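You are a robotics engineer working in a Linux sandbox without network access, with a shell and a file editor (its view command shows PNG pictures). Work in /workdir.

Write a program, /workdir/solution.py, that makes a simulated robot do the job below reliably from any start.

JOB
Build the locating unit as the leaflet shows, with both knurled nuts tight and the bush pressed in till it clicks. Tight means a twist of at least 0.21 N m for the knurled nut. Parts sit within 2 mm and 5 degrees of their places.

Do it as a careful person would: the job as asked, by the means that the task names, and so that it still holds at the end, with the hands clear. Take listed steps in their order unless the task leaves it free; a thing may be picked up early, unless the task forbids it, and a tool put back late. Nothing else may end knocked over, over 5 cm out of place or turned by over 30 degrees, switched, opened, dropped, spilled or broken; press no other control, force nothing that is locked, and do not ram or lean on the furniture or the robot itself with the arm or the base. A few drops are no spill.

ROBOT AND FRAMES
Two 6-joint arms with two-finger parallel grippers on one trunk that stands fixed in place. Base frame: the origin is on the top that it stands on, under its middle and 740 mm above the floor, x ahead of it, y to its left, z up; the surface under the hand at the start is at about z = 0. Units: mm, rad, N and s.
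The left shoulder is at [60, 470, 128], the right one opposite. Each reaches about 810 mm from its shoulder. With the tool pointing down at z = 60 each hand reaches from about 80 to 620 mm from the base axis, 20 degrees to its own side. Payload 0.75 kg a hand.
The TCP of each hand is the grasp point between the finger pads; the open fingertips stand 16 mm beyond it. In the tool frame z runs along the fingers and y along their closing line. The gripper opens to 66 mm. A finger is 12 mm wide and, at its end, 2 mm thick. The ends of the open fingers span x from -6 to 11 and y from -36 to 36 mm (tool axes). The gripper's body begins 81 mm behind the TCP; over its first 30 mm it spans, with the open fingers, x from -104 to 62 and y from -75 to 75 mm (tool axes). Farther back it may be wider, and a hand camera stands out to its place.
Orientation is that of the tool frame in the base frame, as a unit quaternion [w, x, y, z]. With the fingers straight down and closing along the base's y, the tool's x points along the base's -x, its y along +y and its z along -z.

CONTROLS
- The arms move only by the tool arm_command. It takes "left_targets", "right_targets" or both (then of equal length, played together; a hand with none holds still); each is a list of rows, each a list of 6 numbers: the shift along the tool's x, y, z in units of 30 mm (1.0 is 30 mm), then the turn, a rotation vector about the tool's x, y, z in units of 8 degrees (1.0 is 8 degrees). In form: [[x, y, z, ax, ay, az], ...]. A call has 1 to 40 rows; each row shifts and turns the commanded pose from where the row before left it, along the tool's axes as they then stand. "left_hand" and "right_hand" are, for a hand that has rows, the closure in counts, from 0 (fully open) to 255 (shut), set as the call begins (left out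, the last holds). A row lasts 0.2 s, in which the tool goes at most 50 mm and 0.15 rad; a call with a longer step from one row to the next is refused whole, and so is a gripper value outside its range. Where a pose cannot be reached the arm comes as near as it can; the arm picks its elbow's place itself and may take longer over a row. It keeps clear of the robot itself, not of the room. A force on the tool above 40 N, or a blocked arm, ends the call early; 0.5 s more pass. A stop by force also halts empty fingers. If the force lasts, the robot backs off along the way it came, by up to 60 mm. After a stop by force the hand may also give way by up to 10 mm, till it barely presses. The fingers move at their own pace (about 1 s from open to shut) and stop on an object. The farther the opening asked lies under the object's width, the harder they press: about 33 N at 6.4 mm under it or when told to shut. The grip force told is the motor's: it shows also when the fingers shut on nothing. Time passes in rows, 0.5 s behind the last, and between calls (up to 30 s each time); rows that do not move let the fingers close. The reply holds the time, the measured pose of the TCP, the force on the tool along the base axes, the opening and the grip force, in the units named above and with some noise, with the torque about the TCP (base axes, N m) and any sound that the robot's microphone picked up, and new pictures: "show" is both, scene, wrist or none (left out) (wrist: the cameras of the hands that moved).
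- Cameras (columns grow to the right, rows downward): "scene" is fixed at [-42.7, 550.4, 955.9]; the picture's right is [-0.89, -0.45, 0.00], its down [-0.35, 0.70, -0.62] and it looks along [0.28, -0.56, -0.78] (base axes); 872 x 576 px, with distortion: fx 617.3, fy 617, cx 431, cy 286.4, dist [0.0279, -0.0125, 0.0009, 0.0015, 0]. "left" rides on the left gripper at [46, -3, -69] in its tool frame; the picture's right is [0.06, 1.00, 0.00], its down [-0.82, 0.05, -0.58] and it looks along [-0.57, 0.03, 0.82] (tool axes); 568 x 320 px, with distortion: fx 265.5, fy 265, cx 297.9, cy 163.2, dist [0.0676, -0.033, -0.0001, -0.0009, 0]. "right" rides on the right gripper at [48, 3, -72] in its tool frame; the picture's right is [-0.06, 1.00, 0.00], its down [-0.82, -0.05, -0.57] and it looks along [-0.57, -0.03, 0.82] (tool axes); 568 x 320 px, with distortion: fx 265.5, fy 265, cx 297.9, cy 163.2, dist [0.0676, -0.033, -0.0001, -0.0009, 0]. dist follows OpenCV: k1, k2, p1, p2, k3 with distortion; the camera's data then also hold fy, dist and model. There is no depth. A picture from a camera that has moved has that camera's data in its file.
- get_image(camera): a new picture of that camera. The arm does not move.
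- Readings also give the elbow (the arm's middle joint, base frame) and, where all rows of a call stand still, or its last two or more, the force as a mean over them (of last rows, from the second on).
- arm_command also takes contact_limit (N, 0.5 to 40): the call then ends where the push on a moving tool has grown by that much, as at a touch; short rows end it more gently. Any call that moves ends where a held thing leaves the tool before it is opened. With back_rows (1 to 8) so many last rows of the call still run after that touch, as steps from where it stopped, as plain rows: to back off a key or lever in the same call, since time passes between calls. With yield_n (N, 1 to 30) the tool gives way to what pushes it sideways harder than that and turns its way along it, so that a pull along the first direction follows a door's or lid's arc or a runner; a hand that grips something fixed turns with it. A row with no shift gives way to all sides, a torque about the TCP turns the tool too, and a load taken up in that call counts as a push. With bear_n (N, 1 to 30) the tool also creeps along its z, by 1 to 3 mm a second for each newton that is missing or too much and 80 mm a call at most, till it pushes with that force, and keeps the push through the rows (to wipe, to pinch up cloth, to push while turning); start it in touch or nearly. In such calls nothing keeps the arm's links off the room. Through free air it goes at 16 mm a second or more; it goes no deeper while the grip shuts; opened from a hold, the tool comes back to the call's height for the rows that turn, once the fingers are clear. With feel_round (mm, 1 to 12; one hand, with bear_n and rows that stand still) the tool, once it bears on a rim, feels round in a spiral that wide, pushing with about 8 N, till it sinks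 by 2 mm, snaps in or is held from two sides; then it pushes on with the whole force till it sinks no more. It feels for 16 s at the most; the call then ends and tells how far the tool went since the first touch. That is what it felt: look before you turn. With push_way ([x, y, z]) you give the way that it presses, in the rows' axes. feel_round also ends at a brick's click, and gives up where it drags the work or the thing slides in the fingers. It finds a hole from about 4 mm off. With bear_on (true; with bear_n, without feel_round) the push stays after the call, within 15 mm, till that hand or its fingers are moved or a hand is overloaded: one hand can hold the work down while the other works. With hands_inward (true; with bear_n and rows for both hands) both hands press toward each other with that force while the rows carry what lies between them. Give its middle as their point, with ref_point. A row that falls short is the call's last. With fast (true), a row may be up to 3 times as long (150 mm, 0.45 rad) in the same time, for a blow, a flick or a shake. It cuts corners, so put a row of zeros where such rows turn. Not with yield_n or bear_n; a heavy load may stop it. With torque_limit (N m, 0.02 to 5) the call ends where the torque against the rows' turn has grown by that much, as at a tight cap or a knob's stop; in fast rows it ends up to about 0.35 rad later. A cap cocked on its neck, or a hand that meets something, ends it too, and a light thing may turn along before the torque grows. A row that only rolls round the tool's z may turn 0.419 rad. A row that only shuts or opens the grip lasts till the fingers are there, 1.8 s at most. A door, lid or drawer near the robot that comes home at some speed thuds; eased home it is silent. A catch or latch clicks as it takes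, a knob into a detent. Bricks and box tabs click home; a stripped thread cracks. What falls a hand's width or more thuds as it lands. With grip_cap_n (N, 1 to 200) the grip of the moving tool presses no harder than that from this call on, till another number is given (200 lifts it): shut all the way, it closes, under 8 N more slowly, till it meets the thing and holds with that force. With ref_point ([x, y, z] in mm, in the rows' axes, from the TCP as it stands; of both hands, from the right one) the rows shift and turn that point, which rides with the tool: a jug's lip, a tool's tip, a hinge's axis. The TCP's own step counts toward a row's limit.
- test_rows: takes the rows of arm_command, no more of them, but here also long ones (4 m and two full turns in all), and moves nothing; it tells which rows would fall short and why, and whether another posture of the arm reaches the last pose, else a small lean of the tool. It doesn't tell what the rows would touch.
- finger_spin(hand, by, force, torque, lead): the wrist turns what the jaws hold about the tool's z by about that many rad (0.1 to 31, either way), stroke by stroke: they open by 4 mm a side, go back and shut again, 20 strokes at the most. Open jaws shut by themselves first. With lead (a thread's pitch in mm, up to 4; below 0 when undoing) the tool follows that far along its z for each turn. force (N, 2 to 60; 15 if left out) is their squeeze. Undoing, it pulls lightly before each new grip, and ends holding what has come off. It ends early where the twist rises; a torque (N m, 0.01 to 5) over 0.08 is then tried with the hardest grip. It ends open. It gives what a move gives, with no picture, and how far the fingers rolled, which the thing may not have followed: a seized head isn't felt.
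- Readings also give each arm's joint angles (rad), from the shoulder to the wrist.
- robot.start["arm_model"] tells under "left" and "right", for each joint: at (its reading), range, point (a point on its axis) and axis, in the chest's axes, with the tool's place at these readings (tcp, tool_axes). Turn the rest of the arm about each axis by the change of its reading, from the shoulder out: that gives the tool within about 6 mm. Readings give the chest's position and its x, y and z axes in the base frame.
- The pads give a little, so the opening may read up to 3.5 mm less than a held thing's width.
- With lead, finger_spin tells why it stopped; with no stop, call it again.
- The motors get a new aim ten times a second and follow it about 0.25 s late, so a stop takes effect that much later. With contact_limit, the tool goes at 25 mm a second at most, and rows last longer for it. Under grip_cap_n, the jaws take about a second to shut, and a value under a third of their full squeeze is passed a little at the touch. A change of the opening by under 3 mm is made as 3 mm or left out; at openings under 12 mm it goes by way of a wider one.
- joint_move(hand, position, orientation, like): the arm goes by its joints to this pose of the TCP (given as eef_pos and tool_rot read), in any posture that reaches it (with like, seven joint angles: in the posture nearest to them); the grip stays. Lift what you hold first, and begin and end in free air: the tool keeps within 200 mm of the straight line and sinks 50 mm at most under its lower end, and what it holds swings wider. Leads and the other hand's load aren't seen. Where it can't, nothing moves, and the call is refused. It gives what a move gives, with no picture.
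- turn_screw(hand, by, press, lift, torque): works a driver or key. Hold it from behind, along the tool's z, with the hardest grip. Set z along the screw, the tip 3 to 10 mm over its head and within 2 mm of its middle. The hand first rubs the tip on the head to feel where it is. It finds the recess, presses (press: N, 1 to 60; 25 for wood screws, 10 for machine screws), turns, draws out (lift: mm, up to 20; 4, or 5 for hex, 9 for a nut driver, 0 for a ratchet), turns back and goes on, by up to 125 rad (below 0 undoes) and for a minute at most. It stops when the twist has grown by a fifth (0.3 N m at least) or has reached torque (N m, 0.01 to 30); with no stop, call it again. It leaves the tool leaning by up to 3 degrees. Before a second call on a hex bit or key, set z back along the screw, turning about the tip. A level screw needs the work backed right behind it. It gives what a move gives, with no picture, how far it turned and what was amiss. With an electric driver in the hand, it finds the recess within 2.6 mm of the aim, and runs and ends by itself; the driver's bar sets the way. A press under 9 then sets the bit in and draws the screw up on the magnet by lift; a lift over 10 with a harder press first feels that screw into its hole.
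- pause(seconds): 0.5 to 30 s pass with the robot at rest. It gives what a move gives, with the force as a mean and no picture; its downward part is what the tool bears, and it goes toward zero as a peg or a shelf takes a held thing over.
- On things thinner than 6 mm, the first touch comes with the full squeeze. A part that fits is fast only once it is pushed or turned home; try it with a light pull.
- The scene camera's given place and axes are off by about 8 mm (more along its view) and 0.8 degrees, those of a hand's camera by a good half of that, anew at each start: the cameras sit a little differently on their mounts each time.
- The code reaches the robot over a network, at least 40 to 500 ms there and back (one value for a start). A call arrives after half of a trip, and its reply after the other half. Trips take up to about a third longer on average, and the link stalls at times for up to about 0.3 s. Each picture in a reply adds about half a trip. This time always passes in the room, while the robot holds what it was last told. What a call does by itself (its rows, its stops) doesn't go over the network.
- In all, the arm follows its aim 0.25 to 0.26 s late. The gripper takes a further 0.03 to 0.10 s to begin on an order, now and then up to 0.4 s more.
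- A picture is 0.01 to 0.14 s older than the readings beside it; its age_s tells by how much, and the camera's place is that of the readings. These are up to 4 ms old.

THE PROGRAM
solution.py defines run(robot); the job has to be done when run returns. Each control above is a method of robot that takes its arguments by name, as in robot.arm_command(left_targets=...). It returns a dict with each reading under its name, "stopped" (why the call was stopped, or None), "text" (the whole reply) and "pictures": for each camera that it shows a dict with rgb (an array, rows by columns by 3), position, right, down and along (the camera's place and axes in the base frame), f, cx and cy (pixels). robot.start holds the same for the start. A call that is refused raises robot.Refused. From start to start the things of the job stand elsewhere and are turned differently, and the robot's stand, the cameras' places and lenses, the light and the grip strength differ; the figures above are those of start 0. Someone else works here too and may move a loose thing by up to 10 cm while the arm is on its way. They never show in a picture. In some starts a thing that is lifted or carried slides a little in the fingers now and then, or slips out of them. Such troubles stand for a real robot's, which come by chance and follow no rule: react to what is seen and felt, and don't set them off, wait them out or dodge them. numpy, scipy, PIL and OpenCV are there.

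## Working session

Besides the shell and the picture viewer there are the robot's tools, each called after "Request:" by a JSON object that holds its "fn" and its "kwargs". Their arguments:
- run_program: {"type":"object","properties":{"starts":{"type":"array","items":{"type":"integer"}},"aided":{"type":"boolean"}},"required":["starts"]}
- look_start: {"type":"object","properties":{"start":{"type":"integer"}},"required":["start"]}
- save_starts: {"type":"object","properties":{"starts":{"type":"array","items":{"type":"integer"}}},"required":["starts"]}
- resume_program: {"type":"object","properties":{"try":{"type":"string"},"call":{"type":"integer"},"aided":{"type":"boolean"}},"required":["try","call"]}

Start 0 reads:
time_s: 0.0
left_eef_pos: [300.4, 470.2, 322.6]
left_tool_rot: [-0.004, 0.002, 1.0, 0.001]
left_contact_force: [0.2, -1.0, 0.4]
left_wrist_torque: [0.02, -0.01, -0.05]
left_width: 66.1
left_finger_force: 0.1
left_joint angles: [0.002, -0.339, 0.0, 1.599, -0.003, 1.89, -0.003]
left_elbow: [16.9, 469.9, 430.9]
right_eef_pos: [321.7, -409.9, 327.0]
right_tool_rot: [-0.003, 0.0, 1.0, 0.0]
right_contact_force: [0.1, -0.4, 0.5]
right_wrist_torque: [-0.01, 0.02, 0.02]
right_width: 66.1
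right_finger_force: 0.1
right_joint angles: [0.225, -0.246, 0.0, 1.501, 0.002, 1.895, 0.223]
right_elbow: [45.0, -473.1, 433.9]
chest position: [0.0, -0.1, 128.0]
chest axes: [[1.0, 0.0, 0.0], [0.0, 1.0, 0.0], [0.0, 0.0, 1.0]]
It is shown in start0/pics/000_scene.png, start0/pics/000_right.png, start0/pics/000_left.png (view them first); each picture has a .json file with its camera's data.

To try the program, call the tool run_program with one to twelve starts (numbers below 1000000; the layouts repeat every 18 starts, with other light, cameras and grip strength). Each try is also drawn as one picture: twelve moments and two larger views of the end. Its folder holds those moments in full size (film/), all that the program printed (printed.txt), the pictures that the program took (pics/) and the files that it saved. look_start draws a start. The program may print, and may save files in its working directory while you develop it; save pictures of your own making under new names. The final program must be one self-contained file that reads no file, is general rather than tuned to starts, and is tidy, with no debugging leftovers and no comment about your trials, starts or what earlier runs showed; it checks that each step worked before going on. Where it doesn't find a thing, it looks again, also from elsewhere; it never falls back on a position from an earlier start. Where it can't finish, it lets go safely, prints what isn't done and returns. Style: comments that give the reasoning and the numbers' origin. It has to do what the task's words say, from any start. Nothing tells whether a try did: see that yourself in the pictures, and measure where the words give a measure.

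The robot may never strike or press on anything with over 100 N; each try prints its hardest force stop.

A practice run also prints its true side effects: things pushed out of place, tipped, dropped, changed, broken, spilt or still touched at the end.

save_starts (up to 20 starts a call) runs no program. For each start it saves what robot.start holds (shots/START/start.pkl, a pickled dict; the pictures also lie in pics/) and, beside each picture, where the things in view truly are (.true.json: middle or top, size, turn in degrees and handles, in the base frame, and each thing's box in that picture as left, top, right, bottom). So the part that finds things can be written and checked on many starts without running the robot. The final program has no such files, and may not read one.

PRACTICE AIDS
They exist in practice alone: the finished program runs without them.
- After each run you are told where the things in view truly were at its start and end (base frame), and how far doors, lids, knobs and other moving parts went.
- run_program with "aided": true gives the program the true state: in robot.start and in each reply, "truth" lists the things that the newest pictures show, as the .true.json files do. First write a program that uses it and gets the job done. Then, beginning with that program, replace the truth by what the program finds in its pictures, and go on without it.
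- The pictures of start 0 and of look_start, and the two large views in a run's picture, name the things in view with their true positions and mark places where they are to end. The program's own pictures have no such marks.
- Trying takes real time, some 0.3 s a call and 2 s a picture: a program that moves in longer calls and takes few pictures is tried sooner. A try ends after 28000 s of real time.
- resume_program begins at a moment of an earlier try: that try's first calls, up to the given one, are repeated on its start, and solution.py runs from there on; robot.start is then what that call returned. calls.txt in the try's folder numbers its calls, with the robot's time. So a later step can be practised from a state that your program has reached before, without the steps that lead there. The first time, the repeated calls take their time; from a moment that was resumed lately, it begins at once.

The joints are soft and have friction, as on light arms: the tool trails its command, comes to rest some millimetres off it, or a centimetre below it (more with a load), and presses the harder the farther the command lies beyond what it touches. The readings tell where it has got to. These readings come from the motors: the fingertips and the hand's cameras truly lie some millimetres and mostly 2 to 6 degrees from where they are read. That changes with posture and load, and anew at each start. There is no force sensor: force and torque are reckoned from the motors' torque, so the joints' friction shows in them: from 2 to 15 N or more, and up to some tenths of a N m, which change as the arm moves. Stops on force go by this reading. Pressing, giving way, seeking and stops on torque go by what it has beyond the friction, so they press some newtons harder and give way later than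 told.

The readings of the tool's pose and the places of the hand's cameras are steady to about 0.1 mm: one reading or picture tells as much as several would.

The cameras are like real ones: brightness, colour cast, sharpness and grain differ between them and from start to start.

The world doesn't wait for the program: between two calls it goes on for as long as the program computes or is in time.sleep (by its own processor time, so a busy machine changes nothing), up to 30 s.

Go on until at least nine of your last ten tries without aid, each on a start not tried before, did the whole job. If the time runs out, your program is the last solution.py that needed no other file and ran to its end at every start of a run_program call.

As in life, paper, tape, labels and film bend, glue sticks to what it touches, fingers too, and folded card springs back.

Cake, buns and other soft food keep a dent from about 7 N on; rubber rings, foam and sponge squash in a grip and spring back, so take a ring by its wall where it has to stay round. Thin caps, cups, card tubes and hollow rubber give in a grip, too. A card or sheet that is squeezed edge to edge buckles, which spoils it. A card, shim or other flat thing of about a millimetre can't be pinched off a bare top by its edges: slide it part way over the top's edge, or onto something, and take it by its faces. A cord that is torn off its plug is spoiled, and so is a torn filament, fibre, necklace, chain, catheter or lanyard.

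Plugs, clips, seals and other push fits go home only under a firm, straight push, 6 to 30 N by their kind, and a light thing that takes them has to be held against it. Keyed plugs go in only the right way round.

```bash
cd /workdir; ls -laR . | head -50; cat start0/pics/*.json; nproc; free -g; python3 -c "import cv2, scipy, numpy; print(cv2.__version__, scipy.__version__, numpy.__version__)"; pip list 2>/dev/null
```

```text
.:
total 16
drwxr-xr-x  4 agent agent 4096 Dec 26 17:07 .
drwxr-xr-x 22 root  root  4096 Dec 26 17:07 ..
drwxr-xr-x  2 agent agent 4096 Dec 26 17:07 pics
drwxr-xr-x  3 agent agent 4096 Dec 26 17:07 start0

./pics:
total 8
drwxr-xr-x 2 agent agent 4096 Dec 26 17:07 .
drwxr-xr-x 4 agent agent 4096 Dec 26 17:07 ..

./start0:
total 12
drwxr-xr-x 3 agent agent 4096 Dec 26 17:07 .
drwxr-xr-x 4 agent agent 4096 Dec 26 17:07 ..
drwxr-xr-x 2 agent agent 4096 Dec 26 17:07 pics

./start0/pics:
total 1360
drwxr-xr-x 2 agent agent   4096 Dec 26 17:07 .
drwxr-xr-x 3 agent agent   4096 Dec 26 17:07 ..
-rw-r--r-- 1 agent agent    273 Jan  1  1970 000_left.json
-rw-r--r-- 1 agent agent 267361 Jan  1  1970 000_left.png
-rw-r--r-- 1 agent agent    277 Jan  1  1970 000_right.json
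-rw-r--r-- 1 agent agent 277199 Jan  1  1970 000_right.png
-rw-r--r-- 1 agent agent    274 Jan  1  1970 000_scene.json
-rw-r--r-- 1 agent agent 822671 Jan  1  1970 000_scene.png
{"position": [256.2, 467.7, 391.4], "right": [-0.0553, 0.9985, 0.0034], "down": [0.8222, 0.0437, 0.5676], "along": [0.5665, 0.0341, -0.8234], "f": 265.5, "cx": 297.9, "cy": 163.2, "fy": 265.0, "dist": [0.0676, -0.033, -0.0001, -0.0009, 0], "model": "radial", "age_s": 0.03}{"position": [274.8, -407.7, 399.1], "right": [0.0605, 0.9981, -0.0009], "down": [0.8213, -0.0493, 0.5685], "along": [0.5674, -0.0351, -0.8227], "f": 265.5, "cx": 297.9, "cy": 163.2, "fy": 265.0, "dist": [0.0676, -0.033, -0.0001, -0.0009, 0], "model": "radial", "age_s": 0.038}{"position": [-42.7, 550.4, 955.9], "right": [-0.8936, -0.4488, 0.0], "down": [-0.3514, 0.6997, -0.6221], "along": [0.2792, -0.5559, -0.7829], "f": 617.3, "cx": 431.0, "cy": 286.4, "fy": 617.0, "dist": [0.0279, -0.0125, 0.0009, 0.0015, 0], "model": "radial", "age_s": 0.029}2
               total        used        free      shared  buff/cache   available
Mem:               3           0           3           0           0           3
Swap:              0           0           0
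4.12.0 1.16.1 2.3.5
```

View /workdir/start0/pics/000_scene.png

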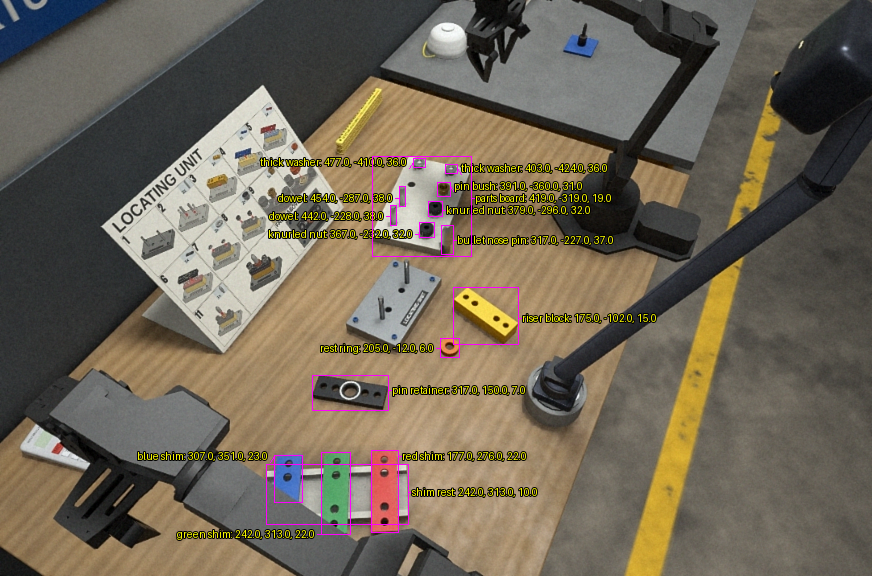

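View /workdir/start0/pics/000_right.png

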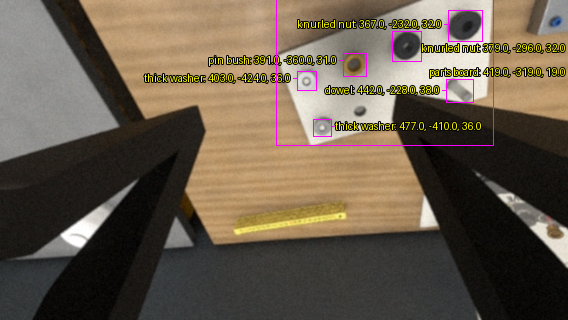

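View /workdir/start0/pics/000_left.png

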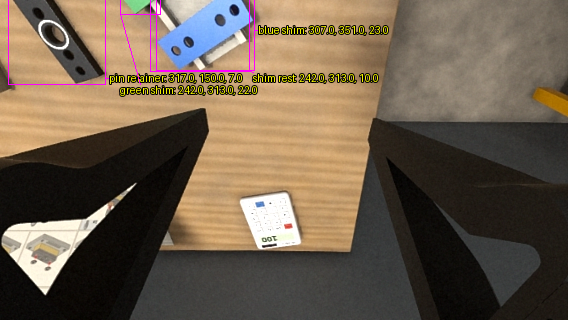

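Request:
{"fn": "save_starts", "kwargs": {"starts": [0,1,2,3,4,5,6,7,8,9,10,11,12,13,14,15,16,17]}}

```text
shots/0: start.pkl, pics/000_scene.true.json, pics/000_right.true.json, pics/000_left.true.json
shots/1: start.pkl, pics/000_scene.true.json, pics/000_right.true.json, pics/000_left.true.json
shots/2: start.pkl, pics/000_scene.true.json, pics/000_right.true.json, pics/000_left.true.json
shots/3: start.pkl, pics/000_scene.true.json, pics/000_right.true.json, pics/000_left.true.json
shots/4: start.pkl, pics/000_scene.true.json, pics/000_right.true.json, pics/000_left.true.json
shots/5: start.pkl, pics/000_scene.true.json, pics/000_right.true.json, pics/000_left.true.json
shots/6: start.pkl, pics/000_scene.true.json, pics/000_right.true.json, pics/000_left.true.json
shots/7: start.pkl, pics/000_scene.true.json, pics/000_right.true.json, pics/000_left.true.json
shots/8: start.pkl, pics/000_scene.true.json, pics/000_right.true.json, pics/000_left.true.json
shots/9: start.pkl, pics/000_scene.true.json, pics/000_right.true.json, pics/000_left.true.json
shots/10: start.pkl, pics/000_scene.true.json, pics/000_right.true.json, pics/000_left.true.json
shots/11: start.pkl, pics/000_scene.true.json, pics/000_right.true.json, pics/000_left.true.json
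shots/12: start.pkl, pics/000_scene.true.json, pics/000_right.true.json, pics/000_left.true.json
shots/13: start.pkl, pics/000_scene.true.json, pics/000_right.true.json, pics/000_left.true.json
shots/14: start.pkl, pics/000_scene.true.json, pics/000_right.true.json, pics/000_left.true.json
shots/15: start.pkl, pics/000_scene.true.json, pics/000_right.true.json, pics/000_left.true.json
shots/16: start.pkl, pics/000_scene.true.json, pics/000_right.true.json, pics/000_left.true.json
shots/17: start.pkl, pics/000_scene.true.json, pics/000_right.true.json, pics/000_left.true.json
```

Request:
{"fn": "look_start", "kwargs": {"start": 1}}

```text
time_s: 0.0
left_eef_pos: [309.1, 173.0, 250.3]
left_tool_rot: [-0.004, 0.001, 1.0, 0.004]
left_contact_force: [0.6, 0.6, 0.4]
left_wrist_torque: [0.05, 0.03, 0.0]
left_width: 66.1
left_finger_force: 0.0
left_joint angles: [0.873, 0.108, 0.0, 1.361, 0.0, 1.684, 0.871]
left_elbow: [119.1, 400.0, 419.7]
right_eef_pos: [343.4, -87.5, 248.9]
right_tool_rot: [-0.004, -0.001, 1.0, -0.005]
right_contact_force: [-0.9, -1.0, -0.5]
right_wrist_torque: [0.06, -0.03, 0.02]
right_width: 66.1
right_finger_force: 0.1
right_joint angles: [0.934, 0.473, 0.0, 0.826, 0.0, 1.857, 0.93]
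right_elbow: [172.9, -318.0, 367.9]
chest position: [-0.0, 0.0, 128.0]
chest axes: [[1.0, 0.0, 0.0], [0.0, 1.0, 0.0], [0.0, 0.0, 1.0]]
pictures: runs/002_start1/pics/000_scene.png, runs/002_start1/pics/000_right.png, runs/002_start1/pics/000_left.png
```

View /workdir/runs/002_start1/pics/000_scene.png

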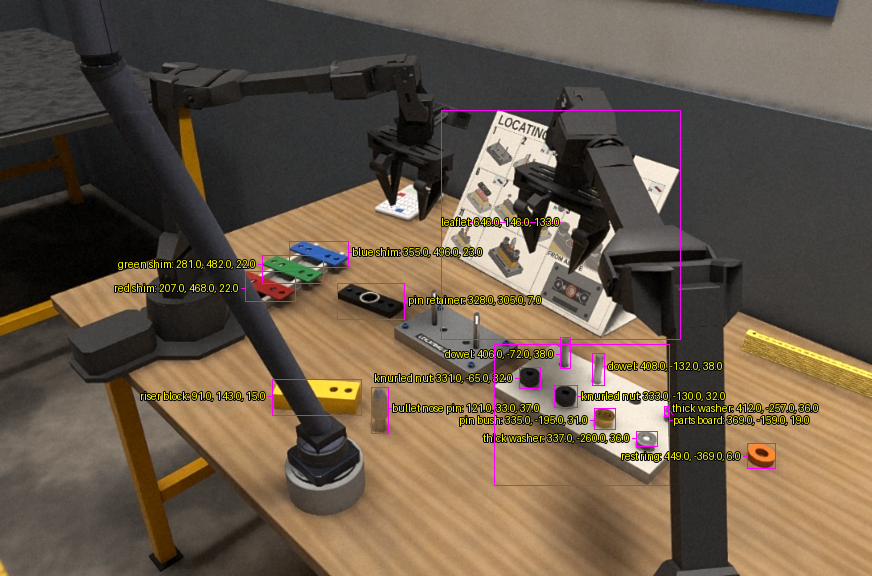

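```bash
cd /workdir; ls shots/0 shots/0/pics; cat shots/0/pics/000_scene.true.json; python3 -c "
import pickle
d=pickle.load(open('shots/0/start.pkl','rb'))
for k,v in d.items():
    if k=='pictures':
        for c,p in v.items(): print(c,{a:(b if a!='rgb' else b.shape) for a,b in p.items()})
    else: print(k,':',v)
"
```

```text
shots/0:
pics
start.pkl

shots/0/pics:
000_left.json
000_left.png
000_left.true.json
000_right.json
000_right.png
000_right.true.json
000_scene.json
000_scene.png
000_scene.true.json
{"time_s": 0.0, "things": [{"name": "riser block", "centre": [175.0, -102.0, 15.0], "size": [124.0, 40.0, 30.0], "yaw": 165.0, "tilt": 0, "foot_top_z": [0.0, 30.0], "box": [453, 287, 518, 344]}, {"name": "blue shim", "centre": [307.0, 351.0, 23.0], "size": [124.0, 40.0, 5.0], "yaw": -60.0, "tilt": 0, "foot_top_z": [20.0, 25.0], "box": [274, 455, 302, 502]}, {"name": "red shim", "centre": [177.0, 276.0, 22.0], "size": [124.0, 40.0, 3.0], "yaw": -60.0, "tilt": 0, "foot_top_z": [20.0, 23.0], "box": [371, 450, 398, 532]}, {"name": "pin retainer", "centre": [317.0, 150.0, 7.0], "size": [124.0, 40.0, 14.0], "yaw": -163.0, "tilt": 0, "foot_top_z": [0.0, 14.0], "box": [312, 375, 388, 410]}, {"name": "dowel", "centre": [442.0, -228.0, 38.0], "size": [12.0, 12.0, 65.0], "yaw": 101.0, "tilt": 0, "foot_top_z": [5.0, 70.0], "box": [390, 205, 396, 225]}, {"name": "thick washer", "centre": [477.0, -410.0, 36.0], "size": [26.0, 26.0, 4.0], "yaw": 101.0, "tilt": 0, "foot_top_z": [34.0, 38.0], "box": [413, 158, 425, 167]}, {"name": "dowel", "centre": [454.0, -287.0, 38.0], "size": [12.0, 12.0, 65.0], "yaw": 101.0, "tilt": 0, "foot_top_z": [5.0, 70.0], "box": [399, 186, 405, 206]}, {"name": "thick washer", "centre": [403.0, -424.0, 36.0], "size": [26.0, 26.0, 4.0], "yaw": 101.0, "tilt":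 0, "foot_top_z": [34.0, 38.0], "box": [445, 164, 457, 173]}, {"name": "rest ring", "centre": [205.0, -12.0, 6.0], "size": [34.0, 34.0, 12.0], "yaw": 122.0, "tilt": 0, "foot_top_z": [0.0, 12.0], "box": [440, 338, 459, 357]}, {"name": "bullet nose pin", "centre": [317.0, -227.0, 37.0], "size": [23.0, 23.0, 74.0], "yaw": 113.0, "tilt": 0, "foot_top_z": [0.0, 74.0], "box": [441, 225, 453, 254]}, {"name": "knurled nut", "centre": [367.0, -232.0, 32.0], "size": [30.0, 30.0, 20.0], "yaw": 101.0, "tilt": 0, "foot_top_z": [22.0, 42.0], "box": [419, 222, 434, 237]}, {"name": "knurled nut", "centre": [379.0, -296.0, 32.0], "size": [30.0, 30.0, 20.0], "yaw": 101.0, "tilt": 0, "foot_top_z": [22.0, 42.0], "box": [428, 201, 442, 216]}, {"name": "pin bush", "centre": [391.0, -360.0, 31.0], "size": [28.0, 28.0, 17.0], "yaw": 101.0, "tilt": 0, "foot_top_z": [22.0, 39.0], "box": [437, 182, 450, 196]}, {"name": "parts board", "centre": [419.0, -319.0, 19.0], "size": [260.0, 150.0, 37.0], "yaw": -79.0, "tilt": 0, "foot_top_z": [0.0, 37.0], "box": [372, 156, 471, 256]}, {"name": "green shim", "centre": [242.0, 313.0, 22.0], "size": [124.0, 40.0, 4.0], "yaw": -60.0, "tilt": 0, "foot_top_z": [20.0, 24.0], "box": [321, 452, 350, 534]}, {"name": "shim rest", "centre": [242.0, 313.0, 10.0], "size": [80.0, 220.0, 20.0], "yaw": -60.0, "tilt": 0, "foot_top_z": [0.0, 20.0], "box": [266, 464, 408, 524]}]}stopped : None
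text : time_s: 0.0
left_eef_pos: [300.4, 470.2, 322.6]
left_tool_rot: [-0.004, 0.002, 1.0, 0.001]
left_contact_force: [0.2, -1.0, 0.4]
left_wrist_torque: [0.02, -0.01, -0.05]
left_width: 66.1
left_finger_force: 0.1
left_joint angles: [0.002, -0.339, 0.0, 1.599, -0.003, 1.89, -0.003]
left_elbow: [16.9, 469.9, 430.9]
right_eef_pos: [321.7, -409.9, 327.0]
right_tool_rot: [-0.003, 0.0, 1.0, 0.0]
right_contact_force: [0.1, -0.4, 0.5]
right_wrist_torque: [-0.01, 0.02, 0.02]
right_width: 66.1
right_finger_force: 0.1
right_joint angles: [0.225, -0.246, 0.0, 1.501, 0.002, 1.895, 0.223]
right_elbow: [45.0, -473.1, 433.9]
chest position: [0.0, -0.1, 128.0]
chest axes: [[1.0, 0.0, 0.0], [0.0, 1.0, 0.0], [0.0, 0.0, 1.0]]
time_s : 0.0
left_eef_pos : [300.4, 470.2, 322.6]
left_tool_rot : [-0.004, 0.002, 1.0, 0.001]
left_contact_force : [0.2, -1.0, 0.4]
left_wrist_torque : [0.02, -0.01, -0.05]
left_width : 66.1
left_finger_force : 0.1
left_joint angles : [0.002, -0.339, 0.0, 1.599, -0.003, 1.89, -0.003]
left_elbow : [16.9, 469.9, 430.9]
right_eef_pos : [321.7, -409.9, 327.0]
right_tool_rot : [-0.003, 0.0, 1.0, 0.0]
right_contact_force : [0.1, -0.4, 0.5]
right_wrist_torque : [-0.01, 0.02, 0.02]
right_width : 66.1
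right_finger_force : 0.1
right_joint angles : [0.225, -0.246, 0.0, 1.501, 0.002, 1.895, 0.223]
right_elbow : [45.0, -473.1, 433.9]
chest position : [0.0, -0.1, 128.0]
chest axes : [[1.0, 0.0, 0.0], [0.0, 1.0, 0.0], [0.0, 0.0, 1.0]]
scene {'position': array([-42.7, 550.4, 955.9]), 'right': array([-0.8936, -0.4488,  0.    ]), 'down': array([-0.3514,  0.6997, -0.6221]), 'along': array([ 0.2792, -0.5559, -0.7829]), 'f': 617.3, 'cx': 431.0, 'cy': 286.4, 'fy': 617.0, 'dist': array([ 0.0279, -0.0125,  0.0009,  0.0015,  0.    ]), 'model': 'radial', 'age_s': 0.029, 'rgb': (576, 872, 3)}
right {'position': array([ 274.8, -407.7,  399.1]), 'right': array([ 6.050e-02,  9.981e-01, -9.000e-04]), 'down': array([ 0.8213, -0.0493,  0.5685]), 'along': array([ 0.5674, -0.0351, -0.8227]), 'f': 265.5, 'cx': 297.9, 'cy': 163.2, 'fy': 265.0, 'dist': array([ 0.0676, -0.033 , -0.0001, -0.0009,  0.    ]), 'model': 'radial', 'age_s': 0.038, 'rgb': (320, 568, 3)}
left {'position': array([256.2, 467.7, 391.4]), 'right': array([-0.0553,  0.9985,  0.0034]), 'down': array([0.8222, 0.0437, 0.5676]), 'along': array([ 0.5665,  0.0341, -0.8234]), 'f': 265.5, 'cx': 297.9, 'cy': 163.2, 'fy': 265.0, 'dist': array([ 0.0676, -0.033 , -0.0001, -0.0009,  0.    ]), 'model': 'radial', 'age_s': 0.03, 'rgb': (320, 568, 3)}
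arm_model : {'left': {'at': [0.00122, -0.33824, 0.0, 1.59907, -0.00262, 1.89037, -0.00401], 'range': [[-3.05433, 3.05433], [-1.81514, 1.22173], [0.0, 0.0], [0.03491, 3.10669], [-3.05433, 3.05433], [-1.8326, 2.19911], [-3.05433, 3.05433]], 'point': [[60.0, 470.0, -48.0], [60.0, 470.0, 0.0], [60.0, 470.0, 0.0], [16.6, 470.1, 302.8], [207.1, 469.8, 363.8], [302.3, 469.7, 394.3], [301.3, 470.0, 289.6]], 'axis': [[0.0, 0.0, -1.0], [0.0012, 1.0, 0.0], [0.0, 0.0, 0.0], [0.0012, 1.0, 0.0], [-0.9523, 0.0012, -0.3051], [0.0004, 1.0, 0.0025], [0.0095, -0.0025, 1.0]], 'slides': [False, False, False, False, False, False, False], 'tcp': [300.5, 470.2, 194.6], 'tool_axes': [[-1.0, 0.0036, 0.0087], [0.0036, 1.0, 0.0025], [-0.0087, 0.0025, -1.0]]}, 'right': {'at': [0.22445, -0.24557, 0.0, 1.50081, 0.00175, 1.89455, 0.22393], 'range': [[-3.05433, 3.05433], [-1.81514, 1.22173], [0.0, 0.0], [0.03491, 3.10669], [-3.05433, 3.05433], [-1.8326, 2.19911], [-3.05433, 3.05433]], 'point': [[60.0, -470.0, -48.0], [60.0, -470.0, 0.0], [60.0, -470.0, 0.0], [45.2, -473.4, 305.5], [230.6, -431.1, 367.6], [323.3, -409.9, 398.6], [322.4, -409.9, 293.9]], 'axis': [[0.0, 0.0, 1.0], [-0.2225, 0.9749, 0.0], [0.0, 0.0, 0.0], [-0.2225, 0.9749, 0.0], [0.9268, 0.2115, 0.3104], [-0.2231, 0.9748, 0.0016], [-0.0084, -0.0002, -1.0]], 'slides': [False, False, False, False, False, False, False], 'tcp': [321.7, -410.0, 198.9], 'tool_axes': [[-1.0, -0.0003, 0.0076], [-0.0003, 1.0, -0.0002], [-0.0076, -0.0002, -1.0]]}}
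```

```bash
cd /workdir; mkdir -p tmp; python3 -c "
import cv2, numpy as np
for k in range(3):
    ims=[cv2.imread(f'shots/{i}/pics/000_scene.png') for i in range(k*6,k*6+6)]
    for i,im in enumerate(ims): cv2.putText(im,str(k*6+i),(10,40),0,1.2,(0,255,0),2)
    m=np.vstack([np.hstack(ims[j*2:j*2+2]) for j in range(3)])
    cv2.imwrite(f'tmp/m{k}.png',m)
"
python3 -c "
import json,pickle
for i in range(18):
    T={}
    for c in ['scene','left','right']:
        for t in json.load(open(f'shots/{i}/pics/000_{c}.true.json'))['things']:
            T[(t['name'],tuple(t['centre']))]=t
    d=pickle.load(open(f'shots/{i}/start.pkl','rb'))
    print('==',i, d['pictures']['scene']['position'], d['left_eef_pos'], d['right_eef_pos'], d['chest position'], d['arm_model']['left']['point'][1], d['arm_model']['right']['point'][1])
    for k in sorted(T): 
        t=T[k]; print('  ',t['name'],t['centre'],t['size'],t['yaw'],t['tilt'])
" > tmp/all.txt; head -120 tmp/all.txt
```

```text
== 0 [-42.7 550.4 955.9] [300.4, 470.2, 322.6] [321.7, -409.9, 327.0] [0.0, -0.1, 128.0] [60.0, 470.0, 0.0] [60.0, -470.0, 0.0]
   blue shim [307.0, 351.0, 23.0] [124.0, 40.0, 5.0] -60.0 0
   bullet nose pin [317.0, -227.0, 37.0] [23.0, 23.0, 74.0] 113.0 0
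   dowel [442.0, -228.0, 38.0] [12.0, 12.0, 65.0] 101.0 0
   dowel [454.0, -287.0, 38.0] [12.0, 12.0, 65.0] 101.0 0
   green shim [242.0, 313.0, 22.0] [124.0, 40.0, 4.0] -60.0 0
   knurled nut [367.0, -232.0, 32.0] [30.0, 30.0, 20.0] 101.0 0
   knurled nut [379.0, -296.0, 32.0] [30.0, 30.0, 20.0] 101.0 0
   parts board [419.0, -319.0, 19.0] [260.0, 150.0, 37.0] -79.0 0
   pin bush [391.0, -360.0, 31.0] [28.0, 28.0, 17.0] 101.0 0
   pin retainer [317.0, 150.0, 7.0] [124.0, 40.0, 14.0] -163.0 0
   red shim [177.0, 276.0, 22.0] [124.0, 40.0, 3.0] -60.0 0
   rest ring [205.0, -12.0, 6.0] [34.0, 34.0, 12.0] 122.0 0
   riser block [175.0, -102.0, 15.0] [124.0, 40.0, 30.0] 165.0 0
   shim rest [242.0, 313.0, 10.0] [80.0, 220.0, 20.0] -60.0 0
   thick washer [403.0, -424.0, 36.0] [26.0, 26.0, 4.0] 101.0 0
   thick washer [477.0, -410.0, 36.0] [26.0, 26.0, 4.0] 101.0 0
== 1 [-359.2 -595.4  701.4] [309.1, 173.0, 250.3] [343.4, -87.5, 248.9] [-0.0, 0.0, 128.0] [60.0, 470.0, 0.0] [60.0, -470.0, 0.0]
   blue shim [355.0, 496.0, 23.0] [124.0, 40.0, 5.0] -79.0 0
   bullet nose pin [121.0, 33.0, 37.0] [23.0, 23.0, 74.0] -101.0 0
   dowel [406.0, -72.0, 38.0] [12.0, 12.0, 65.0] 92.0 0
   dowel [408.0, -132.0, 38.0] [12.0, 12.0, 65.0] 92.0 0
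   green shim [281.0, 482.0, 22.0] [124.0, 40.0, 4.0] -79.0 0
   knurled nut [331.0, -65.0, 32.0] [30.0, 30.0, 20.0] 92.0 0
   knurled nut [333.0, -130.0, 32.0] [30.0, 30.0, 20.0] 92.0 0
   leaflet [646.0, 146.0, 133.0] [420.0, 193.0, 265.0] -95.0 0
   parts board [369.0, -159.0, 19.0] [260.0, 150.0, 37.0] -88.0 0
   pin bush [335.0, -195.0, 31.0] [28.0, 28.0, 17.0] 92.0 0
   pin retainer [328.0, 305.0, 7.0] [124.0, 40.0, 14.0] 101.0 0
   red shim [207.0, 468.0, 22.0] [124.0, 40.0, 3.0] -79.0 0
   rest ring [449.0, -369.0, 6.0] [34.0, 34.0, 12.0] 89.0 0
   riser block [91.0, 143.0, 15.0] [124.0, 40.0, 30.0] 129.0 0
   thick washer [337.0, -260.0, 36.0] [26.0, 26.0, 4.0] 92.0 0
   thick washer [412.0, -257.0, 36.0] [26.0, 26.0, 4.0] 92.0 0
== 2 [-260.2 1433.1 1229.6] [310.6, 170.6, 250.4] [272.2, -100.4, 294.8] [0.0, 0.0, 127.9] [60.0, 470.0, 0.0] [60.0, -470.0, 0.0]
   blue shim [403.0, 509.0, 23.0] [124.0, 40.0, 5.0] -65.0 0
   bullet nose pin [456.0, 108.0, 37.0] [23.0, 23.0, 74.0] -69.0 0
   dowel [204.0, -102.0, 38.0] [12.0, 12.0, 65.0] 121.0 0
   dowel [235.0, -154.0, 38.0] [12.0, 12.0, 65.0] 121.0 0
   green shim [335.0, 477.0, 22.0] [124.0, 40.0, 4.0] -65.0 0
   knurled nut [134.0, -133.0, 32.0] [30.0, 30.0, 20.0] 121.0 0
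   knurled nut [168.0, -188.0, 32.0] [30.0, 30.0, 20.0] 121.0 0
   leaflet [599.0, 164.0, 133.0] [420.0, 193.0, 265.0] -95.0 0
   parts board [213.0, -196.0, 19.0] [260.0, 150.0, 37.0] -59.0 0
   pin bush [201.0, -244.0, 31.0] [28.0, 28.0, 17.0] 121.0 0
   pin retainer [146.0, 116.0, 7.0] [124.0, 40.0, 14.0] 77.0 0
   red shim [267.0, 446.0, 22.0] [124.0, 40.0, 3.0] -65.0 0
   rest ring [409.0, -359.0, 6.0] [34.0, 34.0, 12.0] 103.0 0
   riser block [413.0, 294.0, 15.0] [124.0, 40.0, 30.0] -118.0 0
   thick washer [235.0, -299.0, 36.0] [26.0, 26.0, 4.0] 121.0 0
   thick washer [299.0, -261.0, 36.0] [26.0, 26.0, 4.0] 121.0 0
== 3 [  34.7   92.5 1156.6] [289.0, 29.2, 247.9] [340.7, -342.3, 294.3] [-0.2, 0.0, 127.8] [60.0, 470.0, 0.0] [60.0, -470.0, 0.0]
   blue shim [485.0, 309.0, 23.0] [124.0, 40.0, 5.0] -70.0 0
   bullet nose pin [28.0, -130.0, 37.0] [23.0, 23.0, 74.0] -156.0 0
   dowel [333.0, -302.0, 38.0] [12.0, 12.0, 65.0] 88.0 0
   dowel [335.0, -242.0, 38.0] [12.0, 12.0, 65.0] 88.0 0
   green shim [414.0, 284.0, 22.0] [124.0, 40.0, 4.0] -70.0 0
   knurled nut [258.0, -294.0, 32.0] [30.0, 30.0, 20.0] 88.0 0
   knurled nut [260.0, -229.0, 32.0] [30.0, 30.0, 20.0] 88.0 0
   leaflet [609.0, -82.0, 133.0] [420.0, 193.0, 265.0] -94.0 0
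   parts board [292.0, -325.0, 19.0] [260.0, 150.0, 37.0] -92.0 0
   pin bush [255.0, -359.0, 31.0] [28.0, 28.0, 17.0] 88.0 0
   pin retainer [244.0, 97.0, 7.0] [124.0, 40.0, 14.0] 4.0 0
   red shim [343.0, 259.0, 22.0] [124.0, 40.0, 3.0] -70.0 0
   rest ring [171.0, -94.0, 6.0] [34.0, 34.0, 12.0] 86.0 0
   riser block [440.0, 56.0, 15.0] [124.0, 40.0, 30.0] 112.0 0
   thick washer [253.0, -424.0, 36.0] [26.0, 26.0, 4.0] 88.0 0
   thick washer [328.0, -427.0, 36.0] [26.0, 26.0, 4.0] 88.0 0
== 4 [-193.1  298.2 1436.6] [336.5, 111.7, 249.0] [316.0, -160.2, 249.7] [-0.2, 0.0, 127.9] [60.0, 470.0, 0.0] [60.0, -470.0, 0.0]
   blue shim [405.0, 439.0, 23.0] [124.0, 40.0, 5.0] -90.0 0
   bullet nose pin [310.0, -58.0, 37.0] [23.0, 23.0, 74.0] -101.0 0
   dowel [250.0, -156.0, 38.0] [12.0, 12.0, 65.0] 99.0 0
   dowel [259.0, -215.0, 38.0] [12.0, 12.0, 65.0] 99.0 0
   green shim [330.0, 439.0, 22.0] [124.0, 40.0, 4.0] -90.0 0
   knurled nut [174.0, -158.0, 32.0] [30.0, 30.0, 20.0] 99.0 0
   knurled nut [184.0, -222.0, 32.0] [30.0, 30.0, 20.0] 99.0 0
   leaflet [544.0, 97.0, 133.0] [420.0, 193.0, 265.0] -92.0 0
   parts board [224.0, -246.0, 19.0] [260.0, 150.0, 37.0] -81.0 0
   pin bush [195.0, -286.0, 31.0] [28.0, 28.0, 17.0] 99.0 0
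   pin retainer [357.0, 266.0, 7.0] [124.0, 40.0, 14.0] -46.0 0
   red shim [255.0, 439.0, 22.0] [124.0, 40.0, 3.0] -90.0 0
   rest ring [128.0, 25.0, 6.0] [34.0, 34.0, 12.0] 78.0 0
   riser block [125.0, 180.0, 15.0] [124.0, 40.0, 30.0] -95.0 0
   thick washer [205.0, -350.0, 36.0] [26.0, 26.0, 4.0] 99.0 0
   thick washer [279.0, -339.0, 36.0] [26.0, 26.0, 4.0] 99.0 0
== 5 [-264.6 -511.7  692.4] [327.2, 135.7, 250.0] [301.8, -184.8, 250.9] [-0.0, 0.0, 127.9] [60.0, 470.0, 0.0] [60.0, -470.0, 0.0]
   blue shim [427.0, 370.0, 23.0] [124.0, 40.0, 5.0] -113.0 0
   bullet nose pin [205.0, -178.0, 37.0] [23.0, 23.0, 74.0] 104.0 0
   dowel [327.0, -129.0, 38.0] [12.0, 12.0, 65.0] 95.0 0
   dowel [332.0, -189.0, 38.0] [12.0, 12.0, 65.0] 95.0 0
   green shim [358.0, 399.0, 22.0] [124.0, 40.0, 4.0] -113.0 0
   knurled nut [252.0, -125.0, 32.0] [30.0, 30.0, 20.0] 95.0 0
   knurled nut [257.0, -190.0, 32.0] [30.0, 30.0, 20.0] 95.0 0
   leaflet [573.0, 28.0, 133.0] [420.0, 193.0, 265.0] -90.0 0
   parts board [294.0, -217.0, 19.0] [260.0, 150.0, 37.0] -85.0 0
   pin bush [262.0, -255.0, 31.0] [28.0, 28.0, 17.0] 95.0 0
   pin retainer [191.0, 259.0, 7.0] [124.0, 40.0, 14.0] -164.0 0
   red shim [289.0, 429.0, 22.0] [124.0, 40.0, 3.0] -113.0 0
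   rest ring [149.0, 171.0, 6.0] [34.0, 34.0, 12.0] 74.0 0
   riser block [422.0, 148.0, 15.0] [124.0, 40.0, 30.0] -103.0 0
   thick washer [267.0, -320.0, 36.0] [26.0, 26.0, 4.0] 95.0 0
   thick washer [342.0, -314.0, 36.0] [26.0, 26.0, 4.0] 95.0 0
== 6 [-169.7  383.7 1395.7] [330.7, 127.8, 250.0] [303.1, -183.3, 250.7] [-0.3, 0.1, 128.0] [60.0, 470.0, 0.0] [60.0, -470.0, 0.0]
   blue shim [528.0, 429.0, 23.0] [124.0, 40.0, 5.0] -92.0 0
   bullet nose pin [470.0, -102.0, 37.0] [23.0, 23.0, 74.0] -72.0 0
   dowel [394.0, -111.0, 38.0] [12.0, 12.0, 65.0] 93.0 0
   dowel [397.0, -171.0, 38.0] [12.0, 12.0, 65.0] 93.0 0
   green shim [453.0, 432.0, 22.0] [124.0, 40.0, 4.0] -92.0 0
   knurled nut [318.0, -104.0, 32.0] [30.0, 30.0, 20.0] 93.0 0
   knurled nut [322.0, -169.0, 32.0] [30.0, 30.0, 20.0] 93.0 0
   leaflet [632.0, 3.0, 133.0] [420.0, 193.0, 265.0] -86.0 0
   parts board [358.0, -197.0, 19.0] [260.0, 150.0, 37.0] -87.0 0
   pin bush [325.0, -234.0, 31.0] [28.0, 28.0, 17.0] 93.0 0
   pin retainer [188.0, -77.0, 7.0] [124.0, 40.0, 14.0] 116.0 0
   red shim [378.0, 435.0, 22.0] [124.0, 40.0, 3.0] -92.0 0
   rest ring [171.0, -212.0, 6.0] [34.0, 34.0, 12.0] -179.0 0
   riser block [414.0, 297.0, 15.0] [124.0, 40.0, 30.0] 159.0 0
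   thick washer [328.0, -299.0, 36.0] [26.0, 26.0, 4.0] 93.0 0
   thick washer [402.0, -295.0, 36.0] [26.0, 26.0, 4.0] 93.0 0
== 7 [ -169.8 -1008.7   872.3] [351.4, 50.8, 248.9] [301.3, -187.6, 300.6] [0.1, -0.1, 128.1] [60.0, 470.0, 0.0] [60.0, -470.0, 0.0]
```

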